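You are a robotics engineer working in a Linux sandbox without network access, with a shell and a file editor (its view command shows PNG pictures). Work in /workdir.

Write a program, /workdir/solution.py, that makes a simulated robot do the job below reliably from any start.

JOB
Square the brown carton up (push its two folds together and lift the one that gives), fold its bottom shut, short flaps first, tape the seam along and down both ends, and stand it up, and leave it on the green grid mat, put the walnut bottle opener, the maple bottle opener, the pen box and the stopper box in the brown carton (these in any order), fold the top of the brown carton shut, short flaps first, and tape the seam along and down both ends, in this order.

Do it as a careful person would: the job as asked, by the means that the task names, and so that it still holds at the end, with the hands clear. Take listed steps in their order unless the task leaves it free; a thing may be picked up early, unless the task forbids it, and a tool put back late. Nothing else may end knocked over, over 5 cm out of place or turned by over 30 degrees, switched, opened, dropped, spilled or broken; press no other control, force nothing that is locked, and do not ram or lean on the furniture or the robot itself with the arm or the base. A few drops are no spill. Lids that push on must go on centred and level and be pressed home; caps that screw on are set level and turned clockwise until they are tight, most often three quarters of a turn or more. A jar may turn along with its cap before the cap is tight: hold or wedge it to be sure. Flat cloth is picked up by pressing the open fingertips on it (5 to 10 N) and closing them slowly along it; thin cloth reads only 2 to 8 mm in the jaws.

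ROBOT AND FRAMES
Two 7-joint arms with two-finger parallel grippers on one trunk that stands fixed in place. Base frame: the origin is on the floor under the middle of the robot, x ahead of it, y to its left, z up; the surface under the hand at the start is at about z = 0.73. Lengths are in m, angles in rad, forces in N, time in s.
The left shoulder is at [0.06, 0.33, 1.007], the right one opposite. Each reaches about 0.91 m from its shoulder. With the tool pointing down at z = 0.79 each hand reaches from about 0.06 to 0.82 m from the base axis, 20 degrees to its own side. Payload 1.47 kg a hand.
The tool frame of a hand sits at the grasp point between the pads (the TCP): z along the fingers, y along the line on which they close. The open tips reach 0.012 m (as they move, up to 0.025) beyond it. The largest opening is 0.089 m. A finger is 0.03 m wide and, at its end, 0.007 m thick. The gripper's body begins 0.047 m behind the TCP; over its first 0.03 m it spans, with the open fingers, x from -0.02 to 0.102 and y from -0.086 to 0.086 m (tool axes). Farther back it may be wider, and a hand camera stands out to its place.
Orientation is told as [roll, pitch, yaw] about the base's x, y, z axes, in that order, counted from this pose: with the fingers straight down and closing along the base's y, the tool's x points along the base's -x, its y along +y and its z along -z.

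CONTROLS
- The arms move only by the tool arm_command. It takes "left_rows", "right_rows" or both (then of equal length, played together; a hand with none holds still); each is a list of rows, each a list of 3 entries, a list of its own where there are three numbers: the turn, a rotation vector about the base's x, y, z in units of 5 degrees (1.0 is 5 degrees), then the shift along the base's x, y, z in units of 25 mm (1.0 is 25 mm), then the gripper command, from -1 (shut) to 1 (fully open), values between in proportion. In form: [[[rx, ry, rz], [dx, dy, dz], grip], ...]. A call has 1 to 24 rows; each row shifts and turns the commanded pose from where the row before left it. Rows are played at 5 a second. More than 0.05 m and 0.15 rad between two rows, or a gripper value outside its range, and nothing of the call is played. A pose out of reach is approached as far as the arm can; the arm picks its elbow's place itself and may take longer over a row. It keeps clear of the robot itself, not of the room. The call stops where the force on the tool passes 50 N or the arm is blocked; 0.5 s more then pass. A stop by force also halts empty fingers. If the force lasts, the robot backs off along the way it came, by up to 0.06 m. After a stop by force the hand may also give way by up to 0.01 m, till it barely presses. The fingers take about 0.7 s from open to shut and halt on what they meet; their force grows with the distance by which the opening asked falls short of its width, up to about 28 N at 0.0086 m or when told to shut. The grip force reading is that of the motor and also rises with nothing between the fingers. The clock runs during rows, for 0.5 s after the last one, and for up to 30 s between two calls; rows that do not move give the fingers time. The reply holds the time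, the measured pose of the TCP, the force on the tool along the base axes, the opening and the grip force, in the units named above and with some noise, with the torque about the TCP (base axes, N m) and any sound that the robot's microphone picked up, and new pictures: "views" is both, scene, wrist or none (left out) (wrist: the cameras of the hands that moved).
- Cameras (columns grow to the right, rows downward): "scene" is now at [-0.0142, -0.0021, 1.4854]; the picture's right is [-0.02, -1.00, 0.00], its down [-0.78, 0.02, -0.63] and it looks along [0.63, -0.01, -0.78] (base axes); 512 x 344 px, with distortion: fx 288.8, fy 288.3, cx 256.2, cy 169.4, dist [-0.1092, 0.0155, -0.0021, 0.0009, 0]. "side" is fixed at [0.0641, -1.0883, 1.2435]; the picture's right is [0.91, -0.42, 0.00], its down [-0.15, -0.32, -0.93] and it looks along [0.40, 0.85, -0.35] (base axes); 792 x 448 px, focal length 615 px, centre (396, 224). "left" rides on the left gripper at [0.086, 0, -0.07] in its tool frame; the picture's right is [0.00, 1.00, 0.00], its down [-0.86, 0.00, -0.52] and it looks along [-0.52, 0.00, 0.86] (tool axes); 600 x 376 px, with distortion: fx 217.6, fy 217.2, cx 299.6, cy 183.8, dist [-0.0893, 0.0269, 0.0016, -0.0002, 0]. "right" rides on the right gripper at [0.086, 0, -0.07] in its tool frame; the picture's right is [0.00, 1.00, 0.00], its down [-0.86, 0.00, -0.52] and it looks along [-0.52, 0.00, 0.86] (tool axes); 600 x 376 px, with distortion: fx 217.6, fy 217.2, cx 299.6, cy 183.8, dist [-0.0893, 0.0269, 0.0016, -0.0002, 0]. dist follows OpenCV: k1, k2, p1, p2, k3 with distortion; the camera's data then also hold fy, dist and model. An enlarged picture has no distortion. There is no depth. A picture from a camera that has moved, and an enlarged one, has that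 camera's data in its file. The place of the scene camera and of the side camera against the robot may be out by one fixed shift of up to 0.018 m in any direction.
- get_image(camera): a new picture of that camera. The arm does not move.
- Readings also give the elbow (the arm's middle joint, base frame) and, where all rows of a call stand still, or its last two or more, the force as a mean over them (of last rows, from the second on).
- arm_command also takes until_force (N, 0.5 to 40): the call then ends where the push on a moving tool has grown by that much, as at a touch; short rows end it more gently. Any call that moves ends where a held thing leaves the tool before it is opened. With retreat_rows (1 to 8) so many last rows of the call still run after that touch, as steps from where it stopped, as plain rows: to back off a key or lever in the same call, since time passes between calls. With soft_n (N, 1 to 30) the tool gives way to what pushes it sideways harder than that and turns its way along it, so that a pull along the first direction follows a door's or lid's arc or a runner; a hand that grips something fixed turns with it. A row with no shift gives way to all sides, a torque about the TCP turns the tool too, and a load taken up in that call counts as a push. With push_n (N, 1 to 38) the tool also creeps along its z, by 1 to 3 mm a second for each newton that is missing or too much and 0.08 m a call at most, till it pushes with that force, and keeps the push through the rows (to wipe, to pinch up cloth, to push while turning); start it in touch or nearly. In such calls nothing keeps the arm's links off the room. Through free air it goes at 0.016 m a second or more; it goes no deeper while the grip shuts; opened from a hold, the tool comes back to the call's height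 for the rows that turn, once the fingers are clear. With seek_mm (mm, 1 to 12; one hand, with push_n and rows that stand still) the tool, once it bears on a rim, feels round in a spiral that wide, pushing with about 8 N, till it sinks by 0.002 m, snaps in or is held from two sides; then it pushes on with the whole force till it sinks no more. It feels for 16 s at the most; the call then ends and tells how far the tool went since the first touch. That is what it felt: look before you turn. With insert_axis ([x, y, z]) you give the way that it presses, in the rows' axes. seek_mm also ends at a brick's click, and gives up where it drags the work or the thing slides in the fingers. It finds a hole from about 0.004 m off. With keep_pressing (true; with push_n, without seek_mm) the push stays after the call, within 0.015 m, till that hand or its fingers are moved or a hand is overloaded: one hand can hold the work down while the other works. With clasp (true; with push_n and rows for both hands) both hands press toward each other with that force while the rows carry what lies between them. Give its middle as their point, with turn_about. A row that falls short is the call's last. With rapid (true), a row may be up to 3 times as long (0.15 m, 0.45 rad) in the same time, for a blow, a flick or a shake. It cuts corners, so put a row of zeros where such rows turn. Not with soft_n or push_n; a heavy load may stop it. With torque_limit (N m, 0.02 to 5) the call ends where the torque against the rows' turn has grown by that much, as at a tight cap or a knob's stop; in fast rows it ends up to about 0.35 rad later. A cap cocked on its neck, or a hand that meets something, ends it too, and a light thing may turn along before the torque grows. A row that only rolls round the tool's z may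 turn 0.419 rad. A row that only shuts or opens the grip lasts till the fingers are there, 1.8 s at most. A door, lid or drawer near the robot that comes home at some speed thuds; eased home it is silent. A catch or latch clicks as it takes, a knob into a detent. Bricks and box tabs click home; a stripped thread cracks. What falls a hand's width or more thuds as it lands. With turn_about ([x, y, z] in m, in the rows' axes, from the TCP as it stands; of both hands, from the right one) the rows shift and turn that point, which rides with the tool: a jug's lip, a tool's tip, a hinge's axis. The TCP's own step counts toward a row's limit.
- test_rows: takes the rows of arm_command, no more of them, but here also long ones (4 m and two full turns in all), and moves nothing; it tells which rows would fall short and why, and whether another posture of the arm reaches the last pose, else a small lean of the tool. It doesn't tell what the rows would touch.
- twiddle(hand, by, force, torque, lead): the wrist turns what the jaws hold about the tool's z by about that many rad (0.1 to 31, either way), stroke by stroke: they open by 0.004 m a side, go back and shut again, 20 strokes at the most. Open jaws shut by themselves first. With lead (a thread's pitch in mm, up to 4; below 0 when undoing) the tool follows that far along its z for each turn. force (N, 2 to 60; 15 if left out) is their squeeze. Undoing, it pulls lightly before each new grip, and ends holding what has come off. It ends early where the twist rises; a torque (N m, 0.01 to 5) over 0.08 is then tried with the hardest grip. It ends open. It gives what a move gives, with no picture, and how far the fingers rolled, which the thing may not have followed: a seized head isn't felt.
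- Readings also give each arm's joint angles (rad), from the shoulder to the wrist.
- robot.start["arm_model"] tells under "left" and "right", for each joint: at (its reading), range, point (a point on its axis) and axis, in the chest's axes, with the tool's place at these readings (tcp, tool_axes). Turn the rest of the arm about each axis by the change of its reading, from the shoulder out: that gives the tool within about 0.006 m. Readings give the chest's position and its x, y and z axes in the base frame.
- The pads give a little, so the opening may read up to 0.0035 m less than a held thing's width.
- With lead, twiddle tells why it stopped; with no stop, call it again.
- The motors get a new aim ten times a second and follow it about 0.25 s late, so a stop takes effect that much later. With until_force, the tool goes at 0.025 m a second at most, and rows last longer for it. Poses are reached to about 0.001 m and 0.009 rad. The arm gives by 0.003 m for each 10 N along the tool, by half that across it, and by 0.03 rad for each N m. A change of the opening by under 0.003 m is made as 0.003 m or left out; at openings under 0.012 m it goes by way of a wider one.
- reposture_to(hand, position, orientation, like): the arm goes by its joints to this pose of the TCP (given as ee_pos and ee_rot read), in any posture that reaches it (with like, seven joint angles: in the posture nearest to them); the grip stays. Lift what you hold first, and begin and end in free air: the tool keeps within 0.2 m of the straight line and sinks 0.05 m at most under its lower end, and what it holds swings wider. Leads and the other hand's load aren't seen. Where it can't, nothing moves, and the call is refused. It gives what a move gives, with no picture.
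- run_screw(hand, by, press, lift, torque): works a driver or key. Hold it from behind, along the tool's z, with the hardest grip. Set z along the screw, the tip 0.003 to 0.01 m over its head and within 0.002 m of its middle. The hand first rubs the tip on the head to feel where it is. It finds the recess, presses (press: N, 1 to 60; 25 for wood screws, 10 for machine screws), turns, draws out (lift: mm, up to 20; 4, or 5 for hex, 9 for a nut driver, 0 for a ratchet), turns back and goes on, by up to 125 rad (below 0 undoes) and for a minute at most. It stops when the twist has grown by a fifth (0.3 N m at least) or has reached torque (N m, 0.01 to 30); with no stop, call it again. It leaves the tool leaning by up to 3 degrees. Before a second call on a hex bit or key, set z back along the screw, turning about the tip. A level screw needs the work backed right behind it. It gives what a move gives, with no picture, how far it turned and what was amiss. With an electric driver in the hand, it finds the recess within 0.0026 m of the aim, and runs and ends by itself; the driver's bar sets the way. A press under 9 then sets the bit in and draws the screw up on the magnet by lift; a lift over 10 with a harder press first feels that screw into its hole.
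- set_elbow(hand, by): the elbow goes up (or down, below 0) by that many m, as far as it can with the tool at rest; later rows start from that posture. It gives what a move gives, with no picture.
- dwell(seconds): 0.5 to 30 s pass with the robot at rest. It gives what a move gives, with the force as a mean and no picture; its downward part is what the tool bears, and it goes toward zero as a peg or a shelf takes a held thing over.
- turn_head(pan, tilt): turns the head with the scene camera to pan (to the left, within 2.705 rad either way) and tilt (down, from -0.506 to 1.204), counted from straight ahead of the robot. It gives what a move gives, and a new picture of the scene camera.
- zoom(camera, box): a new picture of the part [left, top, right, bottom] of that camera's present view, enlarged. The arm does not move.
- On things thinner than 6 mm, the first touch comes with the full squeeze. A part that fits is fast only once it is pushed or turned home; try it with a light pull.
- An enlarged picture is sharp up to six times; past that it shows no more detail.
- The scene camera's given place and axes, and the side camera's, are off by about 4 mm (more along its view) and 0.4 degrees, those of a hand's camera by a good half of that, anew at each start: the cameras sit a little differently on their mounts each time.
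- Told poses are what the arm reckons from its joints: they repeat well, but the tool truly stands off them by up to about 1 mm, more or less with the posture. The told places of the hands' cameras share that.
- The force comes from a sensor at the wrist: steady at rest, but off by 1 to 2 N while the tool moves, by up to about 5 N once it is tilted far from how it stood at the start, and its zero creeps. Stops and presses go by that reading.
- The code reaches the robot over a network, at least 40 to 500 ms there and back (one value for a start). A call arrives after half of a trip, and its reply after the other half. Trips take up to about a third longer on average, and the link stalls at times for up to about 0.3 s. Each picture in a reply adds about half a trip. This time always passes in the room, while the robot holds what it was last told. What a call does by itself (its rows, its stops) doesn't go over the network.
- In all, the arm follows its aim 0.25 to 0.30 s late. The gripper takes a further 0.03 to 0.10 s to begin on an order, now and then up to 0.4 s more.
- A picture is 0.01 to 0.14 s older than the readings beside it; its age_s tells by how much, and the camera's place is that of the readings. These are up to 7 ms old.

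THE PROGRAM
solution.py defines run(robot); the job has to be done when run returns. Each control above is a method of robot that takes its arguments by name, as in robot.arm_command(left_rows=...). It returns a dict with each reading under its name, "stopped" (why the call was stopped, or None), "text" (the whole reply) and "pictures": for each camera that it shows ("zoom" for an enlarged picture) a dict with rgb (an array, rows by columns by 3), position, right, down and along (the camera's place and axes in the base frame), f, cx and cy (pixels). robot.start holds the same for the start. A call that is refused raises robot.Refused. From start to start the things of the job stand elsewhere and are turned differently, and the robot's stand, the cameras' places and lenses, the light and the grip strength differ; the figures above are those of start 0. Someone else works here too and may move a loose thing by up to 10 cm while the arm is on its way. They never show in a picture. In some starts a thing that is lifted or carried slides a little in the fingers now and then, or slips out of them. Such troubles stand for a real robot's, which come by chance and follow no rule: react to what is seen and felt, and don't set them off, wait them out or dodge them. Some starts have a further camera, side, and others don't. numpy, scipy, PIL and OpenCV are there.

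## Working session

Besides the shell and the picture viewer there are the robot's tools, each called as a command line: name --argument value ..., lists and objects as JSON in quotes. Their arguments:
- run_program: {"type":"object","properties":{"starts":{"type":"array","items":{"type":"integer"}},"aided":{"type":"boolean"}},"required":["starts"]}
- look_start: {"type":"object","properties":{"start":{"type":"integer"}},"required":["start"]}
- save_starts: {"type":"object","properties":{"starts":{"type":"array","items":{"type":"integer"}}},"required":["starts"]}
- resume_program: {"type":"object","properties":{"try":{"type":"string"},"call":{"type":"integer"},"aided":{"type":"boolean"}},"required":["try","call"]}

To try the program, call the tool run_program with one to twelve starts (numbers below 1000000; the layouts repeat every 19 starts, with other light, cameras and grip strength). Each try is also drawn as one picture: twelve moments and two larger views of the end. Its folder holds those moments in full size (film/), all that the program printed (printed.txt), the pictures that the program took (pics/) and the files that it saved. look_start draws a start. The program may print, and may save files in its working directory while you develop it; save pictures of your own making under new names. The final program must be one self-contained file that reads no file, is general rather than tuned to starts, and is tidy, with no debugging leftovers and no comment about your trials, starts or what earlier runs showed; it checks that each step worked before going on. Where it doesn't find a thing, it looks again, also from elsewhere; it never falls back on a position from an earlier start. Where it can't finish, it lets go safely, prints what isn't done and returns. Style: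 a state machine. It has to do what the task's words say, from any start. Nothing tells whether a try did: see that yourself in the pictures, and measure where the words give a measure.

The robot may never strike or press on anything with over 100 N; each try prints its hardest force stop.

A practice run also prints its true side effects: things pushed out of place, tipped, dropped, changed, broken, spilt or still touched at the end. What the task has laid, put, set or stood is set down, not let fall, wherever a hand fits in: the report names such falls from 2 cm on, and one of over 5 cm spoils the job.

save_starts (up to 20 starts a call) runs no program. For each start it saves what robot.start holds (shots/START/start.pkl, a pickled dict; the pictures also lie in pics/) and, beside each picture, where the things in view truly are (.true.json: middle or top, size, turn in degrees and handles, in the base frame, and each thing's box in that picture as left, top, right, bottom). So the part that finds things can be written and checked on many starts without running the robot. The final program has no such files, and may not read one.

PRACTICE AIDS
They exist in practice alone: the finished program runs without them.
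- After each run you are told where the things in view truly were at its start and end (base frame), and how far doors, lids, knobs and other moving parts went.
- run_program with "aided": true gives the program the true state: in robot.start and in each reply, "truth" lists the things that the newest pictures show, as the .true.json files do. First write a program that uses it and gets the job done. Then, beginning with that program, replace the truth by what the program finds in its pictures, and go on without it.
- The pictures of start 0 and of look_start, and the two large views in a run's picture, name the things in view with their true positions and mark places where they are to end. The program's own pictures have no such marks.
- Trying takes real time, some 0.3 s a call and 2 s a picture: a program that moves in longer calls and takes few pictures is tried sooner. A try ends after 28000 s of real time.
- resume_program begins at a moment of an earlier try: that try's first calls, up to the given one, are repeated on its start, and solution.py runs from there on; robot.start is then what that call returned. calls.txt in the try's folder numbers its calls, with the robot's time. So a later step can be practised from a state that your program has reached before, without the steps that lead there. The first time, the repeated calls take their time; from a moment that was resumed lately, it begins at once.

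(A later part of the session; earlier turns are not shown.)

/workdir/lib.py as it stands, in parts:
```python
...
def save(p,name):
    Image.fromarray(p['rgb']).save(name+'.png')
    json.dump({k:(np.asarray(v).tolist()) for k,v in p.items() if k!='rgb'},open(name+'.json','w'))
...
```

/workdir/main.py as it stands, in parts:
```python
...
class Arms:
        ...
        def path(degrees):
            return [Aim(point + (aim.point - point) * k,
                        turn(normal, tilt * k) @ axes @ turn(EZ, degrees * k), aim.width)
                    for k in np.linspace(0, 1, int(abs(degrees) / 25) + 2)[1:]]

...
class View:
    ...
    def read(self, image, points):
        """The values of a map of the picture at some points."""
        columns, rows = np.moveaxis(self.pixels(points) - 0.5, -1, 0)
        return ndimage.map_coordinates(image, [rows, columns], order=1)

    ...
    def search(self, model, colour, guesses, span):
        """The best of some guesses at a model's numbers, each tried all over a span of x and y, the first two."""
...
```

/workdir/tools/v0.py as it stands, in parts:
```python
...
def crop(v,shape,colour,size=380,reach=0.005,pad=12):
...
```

```bash
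cd /workdir && ls runs/102_start307/film; cat src/a_base.py
```

```text
00_0s.png
01_24s.png
02_73s.png
03_96s.png
04_129s.png
05_183s.png
06_237s.png
07_338s.png
08_433s.png
09_550s.png
10_761s.png
11_827s.png
"""Squares, tapes, fills and closes a carton with two arms and a tape gun."""
import re
from collections import Counter, namedtuple
from contextlib import contextmanager, suppress
from functools import partial
from itertools import product

import cv2
import numpy as np
from scipy import ndimage
from scipy.optimize import least_squares
from scipy.spatial.transform import Rotation

DEG = np.pi / 180
EX, EY, EZ = np.eye(3)
HANDS = ('left', 'right')
SIDE = {'left': 1, 'right': -1}
HAND_DOWN = np.diag([-1.0, 1.0, -1.0])
WIDEST = 0.089
FINGER_HALF = 0.015
WRIST, REACH = 0.247, 0.705
TABLE = 0.73

# The carton, between the middles of its boards.
HALF_LONG, HALF_WIDE, HALF_HIGH, FLAP, BOARD = 0.1118, 0.077, 0.048, 0.076, 0.0036
TOP, END = HALF_HIGH + BOARD / 2, HALF_LONG + BOARD / 2
ON_FLAPS = TABLE + FLAP + HALF_HIGH
WORK_YAW = 15
MAT = (0.3, 0.45)

# The tape gun in its own frame: x from the handle to the nose, z up as it lies.
GUN_HEIGHT = 0.029
GUN_GRASP = np.array([-0.0605, -0.017, 0.003])
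GUN_ROLLER = np.array([0.141, -0.051, 0.0])
ROLLER_RADIUS = 0.012
TAIL = 0.043


class Trouble(Exception):
    """A step did not go as planned."""


# ---------------------------------------------------------------- geometry

def vec(*numbers):
    return np.array(numbers, float)


def unit(v):
    return v / (np.linalg.norm(v, axis=-1, keepdims=True) + 1e-12)


def sin(degrees):
    return np.sin(degrees * DEG)


def cos(degrees):
    return np.cos(degrees * DEG)


def turn(axis, degrees):
    return Rotation.from_rotvec(np.asarray(axis, float) * degrees * DEG).as_matrix()


def turn_vector(rotation):
    return Rotation.from_matrix(rotation).as_rotvec()


def tool(along, camera):
    """The hand's axes, with its fingers along one direction and its camera toward another."""
    z = unit(along)
    x = unit(camera - z * (camera @ z))
    return np.column_stack([x, np.cross(z, x), z])


def leaning(camera, toward, degrees):
    """A hand that points down, with its wrist leaning toward a level direction."""
    return turn(unit(np.cross(EZ, toward)), degrees) @ tool(-EZ, camera)


def tip_reach(width):
    """How far the fingertips stand beyond the TCP at an opening."""
    return np.interp(width, [0, 0.03, 0.05, 0.07, WIDEST], [0.025, 0.025, 0.023, 0.019, 0.012])


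class Place:
    """A level frame: where a thing is and how it is turned; also the carton's shear, and what the gun rests on."""

    def __init__(self, x, y, z, yaw, shear=90.0, rest='plate'):
        self.point, self.yaw, self.shear, self.rest = vec(x, y, z), yaw, shear, rest
        self.axes = turn(EZ, yaw)
        self.ex, self.ey, _ = self.axes.T

    def at(self, x, y, z):
        return self.point + self.axes @ vec(x, y, z)

    def local(self, points):
        return (points - self.point) @ self.axes


# ---------------------------------------------------------------- motion

# Joint angles about which the arms work.
POSTURE = {
    'park': {'left': [-0.3, 0.0, 0.0, 2.1, 0.0, 1.0, -0.6], 'right': [0.3, 0.0, 0.0, 2.1, 0.0, 1.0, 0.6]},
    'lookout': {'left': [0.5, 0.0, -0.2, 1.9, 0.0, 1.2, -2.6], 'right': [-0.3, 0.1, 0.0, 1.8, 0.0, 1.3, 2.7]},
    'fold': {'left': [0.5, 0.6, 0.1, 1.6, 0.0, 0.9, 2.2], 'right': [0.0, 0.5, -0.2, 1.8, 0.1, 1.1, 1.4]},
    'upend': [-0.2, 0.5, 1.2, 2.4, 0.3, -0.8, -1.8],
    'pinch': {'left': [0.3, 0.6, 0.3, 1.3, 0.0, 0.9, 0.8], 'right': [0.0, 0.4, 0.0, 1.5, 0.0, 1.1, 0.0]},
    'gun': [-0.3, 0.3, 0.0, 1.8, 0.0, 0.9, 2.5],
    'tipped': [-0.7, 0.5, 0.1, 1.8, 0.5, 1.2, 2.2],
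    'tape': [-0.3, 0.38, -0.2, 2.32, 0.05, -0.7, 1.3],
    'aside': [0.1, 0.12, -0.2, 1.23, 0.2, 1.76, -1.4],
    'fill': [-0.3, 0.2, 0.0, 1.8, 0.0, 1.1, 0.0],
    'clasp': {'left': [0.6, 0.3, -0.3, 2.3, 1.9, 1.1, -2.5], 'right': [-0.6, 0.9, 0.4, 1.4, 0.6, 1.5, -2.2]},
}
PARK = {'left': vec(0.36, 0.52, 1.12), 'right': vec(0.36, -0.56, 1.12)}
ASIDE = vec(0.55, 0.33, 1.2)
LOOKOUT = {'left': vec(0.45, 0.05, 1.06), 'right': vec(0.48, -0.52, 1.06)}


class Chain:
    """The kinematics of one arm, used to pick postures that keep clear of the joints' limits."""

    def __init__(self, model, chest, chest_axes):
        self.zero = np.array(model['at'])
        self.low, self.high = np.array(model['range']).T
        self.points = chest + np.array(model['point']) @ chest_axes
        self.axes = np.array(model['axis']) @ chest_axes
        self.tcp = chest + np.array(model['tcp']) @ chest_axes
        self.tool = (np.array(model['tool_axes']) @ chest_axes).T

    def forward(self, joints):
        """The TCP, the tool's axes, the Jacobian and the joints' places at some joint angles."""
        turns = Rotation.from_rotvec(self.axes * (joints - self.zero)[:, None]).as_matrix()
        rotation, shift, points, axes = np.eye(3), np.zeros(3), [], []
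        for point, axis, turned in zip(self.points, self.axes, turns):
            points.append(rotation @ point + shift)
            axes.append(rotation @ axis)
            shift, rotation = shift + rotation @ (point - turned @ point), rotation @ turned
        tcp = rotation @ self.tcp + shift
        jacobian = np.vstack([np.cross(axes, tcp - points).T, 0.3 * np.array(axes).T])
        return tcp, rotation @ self.tool, jacobian, points

    def solve(self, point, axes, seed, ease=True):
        """The joint angles near the seed that reach a pose, eased off their limits; None if there are none."""
        joints = np.clip(seed, self.low, self.high)
        for count in range(0 if ease else 15, 60):
            tcp, rotation, jacobian, _ = self.forward(joints)
            error = np.r_[point - tcp, 0.3 * turn_vector(axes @ rotation.T)]
            if count >= 15 and np.linalg.norm(error) < 3e-4:
                return joints
            away = 2 * (np.clip(joints, self.low + 0.2, self.high - 0.2) - joints) * (count < 15)
            if ease and count >= 15:
                jacobian = jacobian * (np.abs(joints - np.clip(joints, self.low + 0.03, self.high - 0.03)) == 0)
            inverse = jacobian.T @ np.linalg.inv(jacobian @ jacobian.T + 1e-4 * np.eye(6))
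            step = inverse @ (error - jacobian @ away) + away
            joints = np.clip(joints + step * min(1, 0.3 / (np.abs(step).max() + 1e-9)), self.low, self.high)
        return None


class Aim:
    """A waypoint of a hand; what is left out stays as it is."""

    def __init__(self, point=None, axes=None, width=None, rows=1):
        self.point, self.axes, self.width, self.rows = point, axes, width, rows


class Arms:
    """Keeps the commanded poses of the hands and turns waypoints into rows."""

    def __init__(self, robot):
        self.robot = robot
        self.reading = robot.start
        chest = np.array(robot.start['chest position']), np.array(robot.start['chest axes'])
        self.chain = {hand: Chain(robot.start['arm_model'][hand], *chest) for hand in HANDS}
        self.point, self.axes, self.loads = {}, {}, {}
        self.sounds = ''
        self.opening = {hand: self.width(hand) for hand in HANDS}
        for hand in HANDS:
            self.sync(hand)

    def pose(self, hand):
        turned = Rotation.from_euler('xyz', self.reading[hand + '_ee_rot']).as_matrix()
        return np.array(self.reading[hand + '_ee_pos']), turned @ HAND_DOWN

    def force(self, hand):
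        return np.array(self.reading[hand + '_ft_force'])

    def width(self, hand):
        return self.reading[hand + '_gripper_width']

    def joints(self, hand):
        return np.array(self.reading[hand + '_joint angles'])

    def spare_reach(self, hand, aim):
        """How much farther from the shoulder the wrist could be in a pose."""
        return REACH - np.linalg.norm(aim.point - WRIST * aim.axes[:, 2] - self.chain[hand].points[1])

    def homeward(self, hand, point):
        """The level direction from a point to the shoulder."""
        return unit((self.chain[hand].points[1] - point) * (1, 1, 0))

    def over(self, hand, aim):
        """A point in free air over a pose."""
        return aim.point - 0.1 * aim.axes[:, 2] + 0.11 * EZ + 0.04 * self.homeward(hand, aim.point)

    def reachable(self, hand, aim):
        """A pose, drawn back toward the robot where the arm is too short for it."""
        return Aim(aim.point - 1.2 * max(0.0, 0.02 - self.spare_reach(hand, aim)) * EX, aim.axes, aim.width)

    def balls(self, camera):
        """Balls (x, y, z, radius) that cover those parts of the arms that a camera may see."""
        balls = []
        for hand in HANDS:
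            point, axes = self.pose(hand)
            half, tip = self.width(hand) / 2, tip_reach(self.width(hand))
            parts = [(x, side * (half + y), z, radius) for side in (1, -1) for x in (-0.009, 0.009) for y, z, radius in
                     ((0.003, tip - 0.005, 0.01), (0.004, tip - 0.017, 0.011), (0.008, tip - 0.032, 0.015),
                      (0.018, -0.035, 0.02), (0.02, -0.055, 0.025))]
            if camera != hand:
                parts += [(0, 0, z, 0.06) for z in (-0.095, -0.13, -0.17, -0.21)] + [(0.085, 0, -0.09, 0.04)]
                joints = self.chain[hand].forward(self.joints(hand))[3]
                balls += [(*centre, 0.075) for first, last in zip(joints, joints[1:])
                          for centre in np.linspace(first, last, 7)]
            balls += [(*(point + axes @ part[:3]), part[3]) for part in parts]
        return np.array(balls)

    def heard(self, sound):
        """Whether a sound was picked up since this was last asked."""
        sounds, self.sounds = self.sounds, ''
        return sound in sounds

    def sync(self, hand):
        """Takes a hand's measured pose as its commanded one."""
        self.point[hand], self.axes[hand] = self.pose(hand)

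    def _rows(self, paths, step, swing):
        """Cuts the paths into rows; each row comes with the state that it ends in."""
        state = {hand: (self.point[hand], self.axes[hand], self.opening[hand]) for hand in paths}
        rows = {hand: [] for hand in paths}
        for index in range(max(map(len, paths.values()))):
            legs, count = {}, 1
            for hand, path in paths.items():
                aim = path[index] if index < len(path) else Aim()
                point, axes, width = state[hand]
                shift = np.zeros(3) if aim.point is None else aim.point - point
                twist = np.zeros(3) if aim.axes is None else turn_vector(aim.axes @ axes.T)
                legs[hand] = shift, twist, width if aim.width is None else aim.width
                length = max(np.linalg.norm(shift) / step, np.linalg.norm(twist) / swing)
                count = max(count, aim.rows, int(np.ceil(length - 1e-6)))
            for hand, (shift, twist, width) in legs.items():
                grip = float(np.clip(2 * width / WIDEST - 1, -1, 1))
                row = [(twist / count / (5 * DEG)).tolist(), (shift / count / 0.025).tolist(), grip]
                for _ in range(count):
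                    point, axes, _ = state[hand]
                    state[hand] = point + shift / count, turn(twist, 1 / count / DEG) @ axes, width
                    rows[hand].append((row, state[hand]))
        return rows

    def move(self, step=0.04, swing=0.12, rest=0, touch=None, **paths):
        """Runs each named hand through its waypoints. Tells whether a touch ended the move."""
        paths = {hand: list(path) for hand, path in paths.items()}
        if rest:
            longest = max(map(len, paths.values()))
            for path in paths.values():
                path += [Aim()] * (longest - len(path)) + [Aim(rows=rest)]
        rows = self._rows(paths, step, swing)
        options = {} if touch is None else {'until_force': touch}
        for first in range(0, max(map(len, rows.values())), 24):
            part = {hand: rows[hand][first:first + 24] for hand in rows}
            self.reading = self.robot.arm_command(
                **{hand + '_rows': [row for row, _ in part[hand]] for hand in part}, **options)
            self.sounds += ' '.join(re.findall('^heard.*', self.reading['text'], re.MULTILINE))
            for hand in part:
                self.point[hand], self.axes[hand], self.opening[hand] = part[hand][-1][1]
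            why = self.reading['stopped']
            if why:
                for hand in HANDS:
                    self.sync(hand)
            self.check_loads()
            if why:
                if 'left the tool' in why:
                    reached = first + int(re.search(r'\d+', why).group()) - 1
                    return self.move(step, swing, 0, touch,
                                     **{hand: [Aim(*state) for _, state in rows[hand][reached:]] for hand in rows})
                if touch is None:
                    raise Trouble(why)
                return True
            for hand in part:
                self._check_arrival(hand)
        return False

    def check_loads(self):
        """Notices a held thing that has slipped out."""
        for hand, (name, width) in list(self.loads.items()):
            if self.width(hand) < width / 2:
                del self.loads[hand]
                raise Trouble(f'the {name} slipped out of the {hand} hand')

    def _check_arrival(self, hand):
        slack = 0.005 + 0.0008 * np.linalg.norm(self.force(hand))
        miss = np.linalg.norm(self.pose(hand)[0] - self.point[hand])
        if miss > slack:
            self.sync(hand)
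            if miss > 0.03:
                raise Trouble(f'the {hand} hand fell short by {miss:.3f} m')

    def go(self, hand, *path, **options):
        return self.move(**{hand: path}, **options)

    def shift(self, hand, by, **options):
        return self.go(hand, Aim(self.point[hand] + by), **options)

    def grasp(self, hand, name, least, most):
        """Shuts the fingers on a thing of a known width, which from then on is watched for slipping out."""
        self.go(hand, Aim(width=0, rows=5))
        if not least < self.width(hand) < most:
            raise Trouble(f'the {hand} hand did not get hold of the {name}')
        self.loads[hand] = name, self.width(hand)

    def release(self, hand, width):
        self.loads.pop(hand, None)
        self.go(hand, Aim(width=width, rows=4))

    def approach(self, newtons=6, **paths):
        """A slow move on which nothing ought to be met."""
        if self.move(step=0.005, swing=0.05, touch=newtons, **paths):
            raise Trouble('a hand met something on its way')

    def wind(self, hand, aim, **options):
        """Goes straight to a pose in free air, rolling the wrist the way round that keeps it off its limit."""
        point, axes, chain = self.point[hand], self.axes[hand], self.chain[hand]
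        normal = np.cross(axes[:, 2], aim.axes[:, 2])
        tilt = np.arctan2(np.linalg.norm(normal), axes[:, 2] @ aim.axes[:, 2]) / DEG
        normal = unit(normal)
        roll = turn_vector((turn(normal, tilt) @ axes).T @ aim.axes)[2] / DEG

        def path(degrees):
            return [Aim(point + (aim.point - point) * k,
                        turn(normal, tilt * k) @ axes @ turn(EZ, degrees * k), aim.width)
                    for k in np.linspace(0, 1, int(abs(degrees) / 25) + 2)[1:]]

        def room(waypoints):
            joints = self.joints(hand)
            for waypoint in waypoints:
                joints = chain.solve(waypoint.point, waypoint.axes, joints, ease=False)
                if joints is None:
                    return -1.0
            return chain.high[6] - abs(joints[6])

        short, long = path(roll), path(roll - np.copysign(360, roll))
        self.go(hand, *(short if room(short) >= min(0.3, room(long)) else long), **options)

    def swing_to(self, hand, point, axes, like, splits=3):
        """Goes by the joints to a pose in free air, in a posture like the given one; in parts, if it swings wide."""
        chain, start = self.chain[hand], self.joints(hand)
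        solved = chain.solve(point, axes, np.array(like))
        goal = np.array(like) if solved is None else solved
        way = np.array([chain.forward(joints)[0] for joints in np.linspace(start, goal, 9)])
        sag = way[[0, -1], 2].min() - way[:, 2].min()
        bow = np.linalg.norm(way - np.linspace(way[0], way[-1], 9), axis=1).max()
        if not splits or solved is None or (sag < 0.025 and bow < 0.2):
            angles = Rotation.from_matrix(axes @ HAND_DOWN).as_euler('xyz')
            try:
                self.reading = self.robot.reposture_to(
                    hand=hand, position=point.tolist(), orientation=angles.tolist(), like=goal.tolist())
            except self.robot.Refused:
                if not splits:
                    raise
            else:
                self.sync(hand)
                self.check_loads()
                if self.reading['stopped']:
                    raise Trouble(f"a change of posture was stopped: {self.reading['stopped']}")
                return
        between = (start + goal) / 2
        between += np.linalg.pinv(chain.forward(between)[2][:3]) @ ((sag + 0.03) * EZ)
        self.swing_to(hand, *chain.forward(between)[:2], between, splits - 1)
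        self.swing_to(hand, point, axes, goal, splits - 1)

    def park(self, *hands):
        for hand in hands:
            self.swing_to(hand, PARK[hand], tool(-EZ, EX), POSTURE['park'][hand])

    def press(self, hand, way, newtons, free, stiffness, most):
        """Creeps along a direction till the push over the free reading is as asked. Returns the way gone."""
        gone = 0.0
        for _ in range(14):
            lack = newtons + (self.force(hand) - free) @ way
            if -0.4 * newtons < lack < 0.2 * newtons:
                return gone
            step = np.clip(lack / stiffness, -0.004, 0.004)
            gone += step
            if gone > most:
                break
            self.shift(hand, step * way, rest=2)
        raise Trouble(f'the {hand} hand found nothing to press on')
```

```bash
cd /workdir && cp solution.py tmp/final_102.py && cat > solution.py <<'E'
def run(robot):
    print(robot.start['text'][:1500])
    for cam in ('scene','side','right','left'):
        try:
            r=robot.get_image(camera=cam)
            print(cam,[(t['name'],t.get('middle'),t.get('turn')) for t in r.get('truth',[]) if 'gun' in t['name']])
        except robot.Refused as e: print(cam,'refused')
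E
```

```text
(no output)
```

resume_program --try "102_start307" --call 110 --aided true

```text
start 307: the program ran to its end; ended at 279 s after 4 calls; force stops 0; side effects: tape gun on the floor; carton back bottom is still touched; carton front bottom is still touched; picture: runs/103_start307/film.png
truly, at the start (base frame, m): brown carton middle [0.53, -0.025, 0.732], turned -68.0 degrees; green grid mat top [0.538, -0.11, 0.73], turned -90.0 degrees; walnut bottle opener middle [0.499, 0.157, 0.741], turned -81.0 degrees; brown carton inside top [0.491, -0.041, 0.808], turned -68.0 degrees; maple bottle opener middle [0.472, 0.258, 0.741], turned -93.0 degrees; pen box middle [0.603, 0.205, 0.743], turned -180.0 degrees; stopper box middle [0.685, 0.183, 0.749], turned -121.0 degrees; brown carton front bottom flap middle [0.45, -0.057, 0.732], turned to 0.0 degrees (shut 90.0, open 0.0); brown carton back bottom flap middle [0.506, -0.196, 0.741], turned to 0.0 degrees (shut 90.0, open 0.0); brown carton left bottom flap middle [0.441, -0.023, 0.738], turned to 0.0 degrees (shut 90.0, open 0.0); brown carton back wall middle [0.586, -0.164, 0.741], turned to 178.0 degrees (shut 90.0, open 0.0); brown carton left wall middle [0.517, 0.007, 0.738], turned to 2.0 degrees (shut 90.0, open 0.0); brown carton right bottom flap middle [0.522, -0.228, 0.734], turned to -0.0 degrees (shut 90.0, open 0.0); brown carton right wall middle [0.599, -0.197, 0.734], turned to 2.0 degrees (shut 90.0, open 0.0); brown carton front top flap middle [0.61, 0.007, 0.732], turned to 0.0 degrees (shut 90.0, open 0.0); brown carton left top flap middle [0.594, 0.038, 0.738], turned to 0.0 degrees (shut 90.0, open 0.0)
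truly, at the end (base frame, m): brown carton middle [0.478, -0.17, 0.854], turned -75.0 degrees; walnut bottle opener middle [0.499, 0.157, 0.741], turned -81.0 degrees; brown carton inside top [0.552, -0.15, 0.896], turned -75.0 degrees; maple bottle opener middle [0.472, 0.258, 0.741], turned -93.0 degrees; pen box middle [0.603, 0.205, 0.743], turned -180.0 degrees; stopper box middle [0.685, 0.183, 0.749], turned -121.0 degrees; brown carton left bottom flap middle [0.533, -0.079, 0.898], turned to 89.7 degrees (shut 90.0, open 0.0); brown carton left wall middle [0.523, -0.042, 0.854], turned to 89.8 degrees (shut 90.0, open 0.0); brown carton back bottom flap middle [0.59, -0.14, 0.902], turned to 90.0 degrees (shut 90.0, open 0.0); brown carton front bottom flap middle [0.515, -0.16, 0.902], turned to 90.0 degrees (shut 90.0, open 0.0); brown carton back wall middle [0.626, -0.13, 0.854], turned to 90.2 degrees (shut 90.0, open 0.0); brown carton right bottom flap middle [0.572, -0.221, 0.898], turned to 89.7 degrees (shut 90.0, open 0.0); brown carton left top flap middle [0.523, -0.042, 0.772], turned to -1.2 degrees (shut 90.0, open 0.0); brown carton front top flap middle [0.478, -0.17, 0.768], turned to -0.5 degrees (shut 90.0, open 0.0); brown carton right wall middle [0.582, -0.258, 0.854], turned to 89.8 degrees (shut 90.0, open 0.0); brown carton right top flap middle [0.582, -0.258, 0.772], turned to -0.3 degrees (shut 90.0, open 0.0)
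truly, parts that move: brown carton front bottom flap turns from 90 (shut) to 0 (open) degrees: 0 at the start, 0 to 90.3 on the way, 90 at the end; brown carton back bottom flap turns from 90 (shut) to 0 (open) degrees: 0 at the start, -14.3 to 90.3 on the way, 90 at the end; brown carton left bottom flap turns from 90 (shut) to 0 (open) degrees: 0 at the start, 0 to 90.8 on the way, 89.7 at the end; brown carton back wall turns from 90 (shut) to 0 (open) degrees: 178 at the start, 46.3 to 178 on the way, 90.2 at the end; brown carton left wall turns from 90 (shut) to 0 (open) degrees: 2 at the start, 2 to 133.7 on the way, 89.8 at the end; brown carton right bottom flap turns from 90 (shut) to 0 (open) degrees: -0 at the start, -1.3 to 92.5 on the way, 89.7 at the end; brown carton right wall turns from 90 (shut) to 0 (open) degrees: 2 at the start, 2 to 133.7 on the way, 89.8 at the end; brown carton front top flap turns from 90 (shut) to 0 (open) degrees: 0 at the start, -0.5 to 1.1 on the way, -0.5 at the end
clock: 277.7
left_ee_pos: [0.5325, -0.0745, 0.9315]
left_ee_rot: [-0.022, 0.717, 1.826]
left_ft_force: [0.3, -0.4, 2.0]
left_ft_torque: [0.0, -0.01, -0.02]
left_gripper_width: 0.04
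left_gripper_force: 0.1
left_joint angles: [0.38, 0.281, 0.29, 2.012, 0.925, 0.415, -1.452]
left_elbow: [0.1749, 0.268, 1.2741]
right_ee_pos: [0.5898, -0.3027, 1.1194]
right_ee_rot: [-1.607, 1.515, 1.81]
right_ft_force: [0.0, -1.3, -0.3]
right_ft_torque: [-0.01, -0.05, 0.19]
right_gripper_width: 0.0
right_gripper_force: 22.9
right_joint angles: [-0.108, 0.028, -0.089, 2.571, -0.538, -1.096, 0.326]
right_elbow: [0.12, -0.3409, 1.2979]
right joints allow a turn about the tool's z of: [2.618, -3.316]
chest position: [-0.0, 0.0001, 1.007]
chest axes: [[1.0, 0.0, 0.0001], [0.0, 1.0, 0.0], [-0.0001, 0.0, 1.0]]
head pan, tilt: [-0.122, 0.878]
heard: rip, snap, thud
stopped in row 24 (right hand): the held thing left the tool; the commanded pose is now the measured one
scene []
side []
right []
left []
```

```bash
cd /workdir && cp tmp/final_102.py solution.py && cat > tools/ends.py <<'E'
import sys,glob,os,re
from PIL import Image, ImageDraw
out=sys.argv[1]; runs=sys.argv[2:]
W,H=300,188
M=Image.new('RGB',(W*5,H*len(runs)))
for r,d in enumerate(runs):
    pics=sorted(glob.glob(d+'/pics/*.png'),key=lambda p:int(os.path.basename(p).split('_')[0]))
    names=[os.path.basename(p)[:-4].split('_') for p in pics]
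    # check_tape: zoom, left, right in turn
    pairs=[(pics[i],pics[i+1]) for i in range(3,len(pics)-1) if names[i][1]=='left' and names[i+1][1]=='right' and int(names[i][0])>100 and int(names[i+1][0])-int(names[i][0])<6]
    sel=[*pairs[0],*pairs[-1]] if pairs else []
    for c,p in enumerate(sel): M.paste(Image.open(p).convert('RGB').resize((W,H)),(c*W,r*H))
    f=Image.open(d+'/film.png').convert('RGB'); M.paste(f.crop((960,400,1280,600)).resize((W,H)),(4*W,r*H))
    ImageDraw.Draw(M).text((4,r*H+4),os.path.basename(d)+' pairs %d'%len(pairs),fill=(255,255,0))
M.save(out)
E
python3 tools/ends.py tmp/ends_a.png runs/102_start30{4,5,6,8,9} runs/102_start310; python3 tools/ends.py tmp/ends_b.png runs/102_start31{1,2,3,4,5}
```

```text
(no output)
```

View /workdir/tmp/ends_a.png

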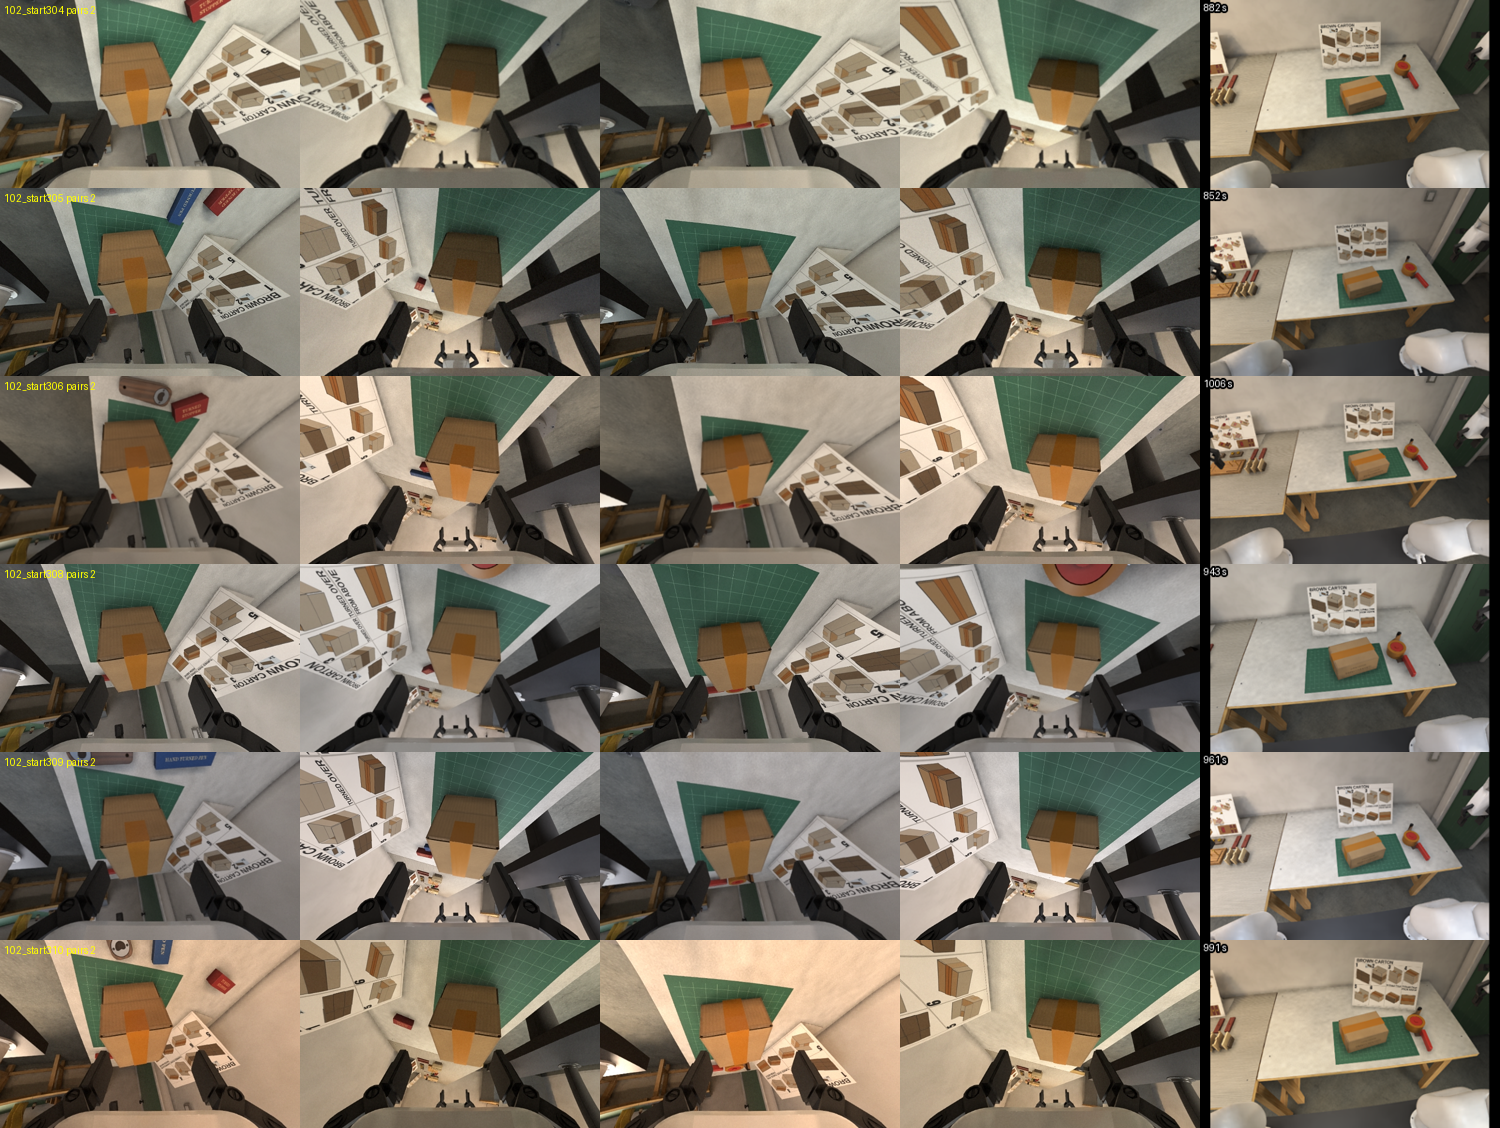

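View /workdir/tmp/ends_b.png

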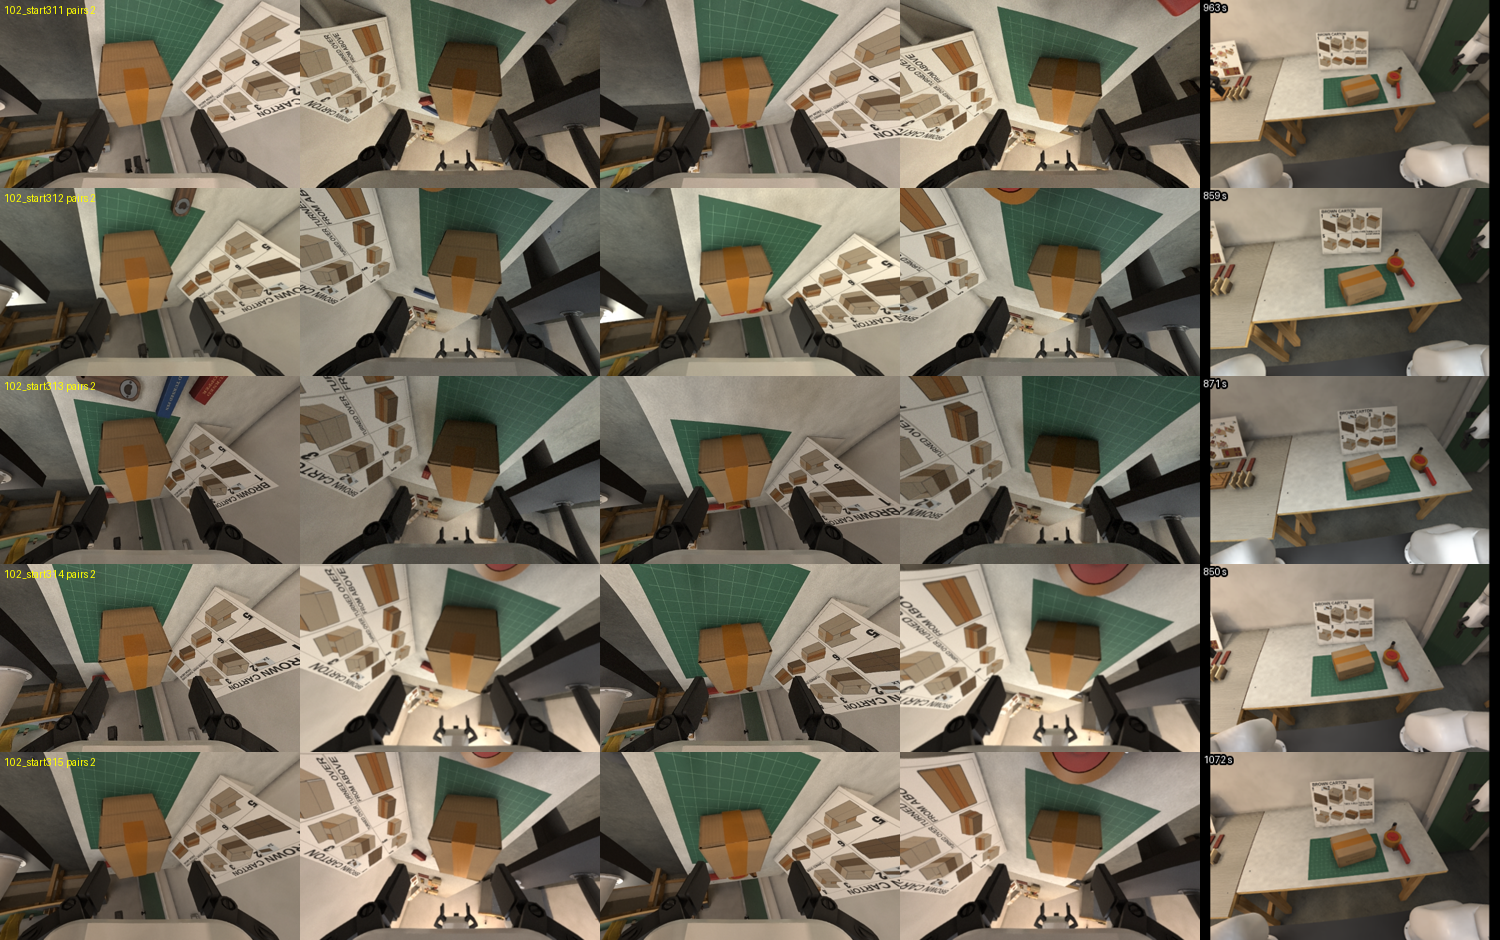

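```bash
cd /workdir; grep -n "tape gun slipped" runs/0[6-9]*/log.txt | cut -c1-120 | wc -l
```

```text
47
```

```bash
cd /workdir && cat > tools/falls.py <<'E'
import glob,re
for f in sorted(glob.glob('runs/*/log.txt')):
    if int(f.split('/')[1][:3])<50: continue
    L=open(f).read().split('\n')
    for i,l in enumerate(L):
        if 'TROUBLE the tape gun slipped' in l:
            prev=[x for x in L[max(0,i-3):i] if re.match(r'\d+ ',x)][-1]
            R=re.search(r'R\[([^\]]*)\]',prev)
            at=next((re.search(r'tape at (\[[^\]]*\] y\S+ t\d+)',x).group(1) for x in L[i-1:i+25] if 'tape at' in x),None)
            rest=next((x.strip()[:60] for x in L[i:i+40] if 'see tape' in x),None)
            print(f.split('/')[1],prev.split()[1],prev.split()[2],R and R.group(1),'->',at,'|',rest)
E
python3 tools/falls.py | cut -c1-190 | head -70
```

```text
100_start248 after:13 t307 0.643 -0.531 0.879 -> None | None
```

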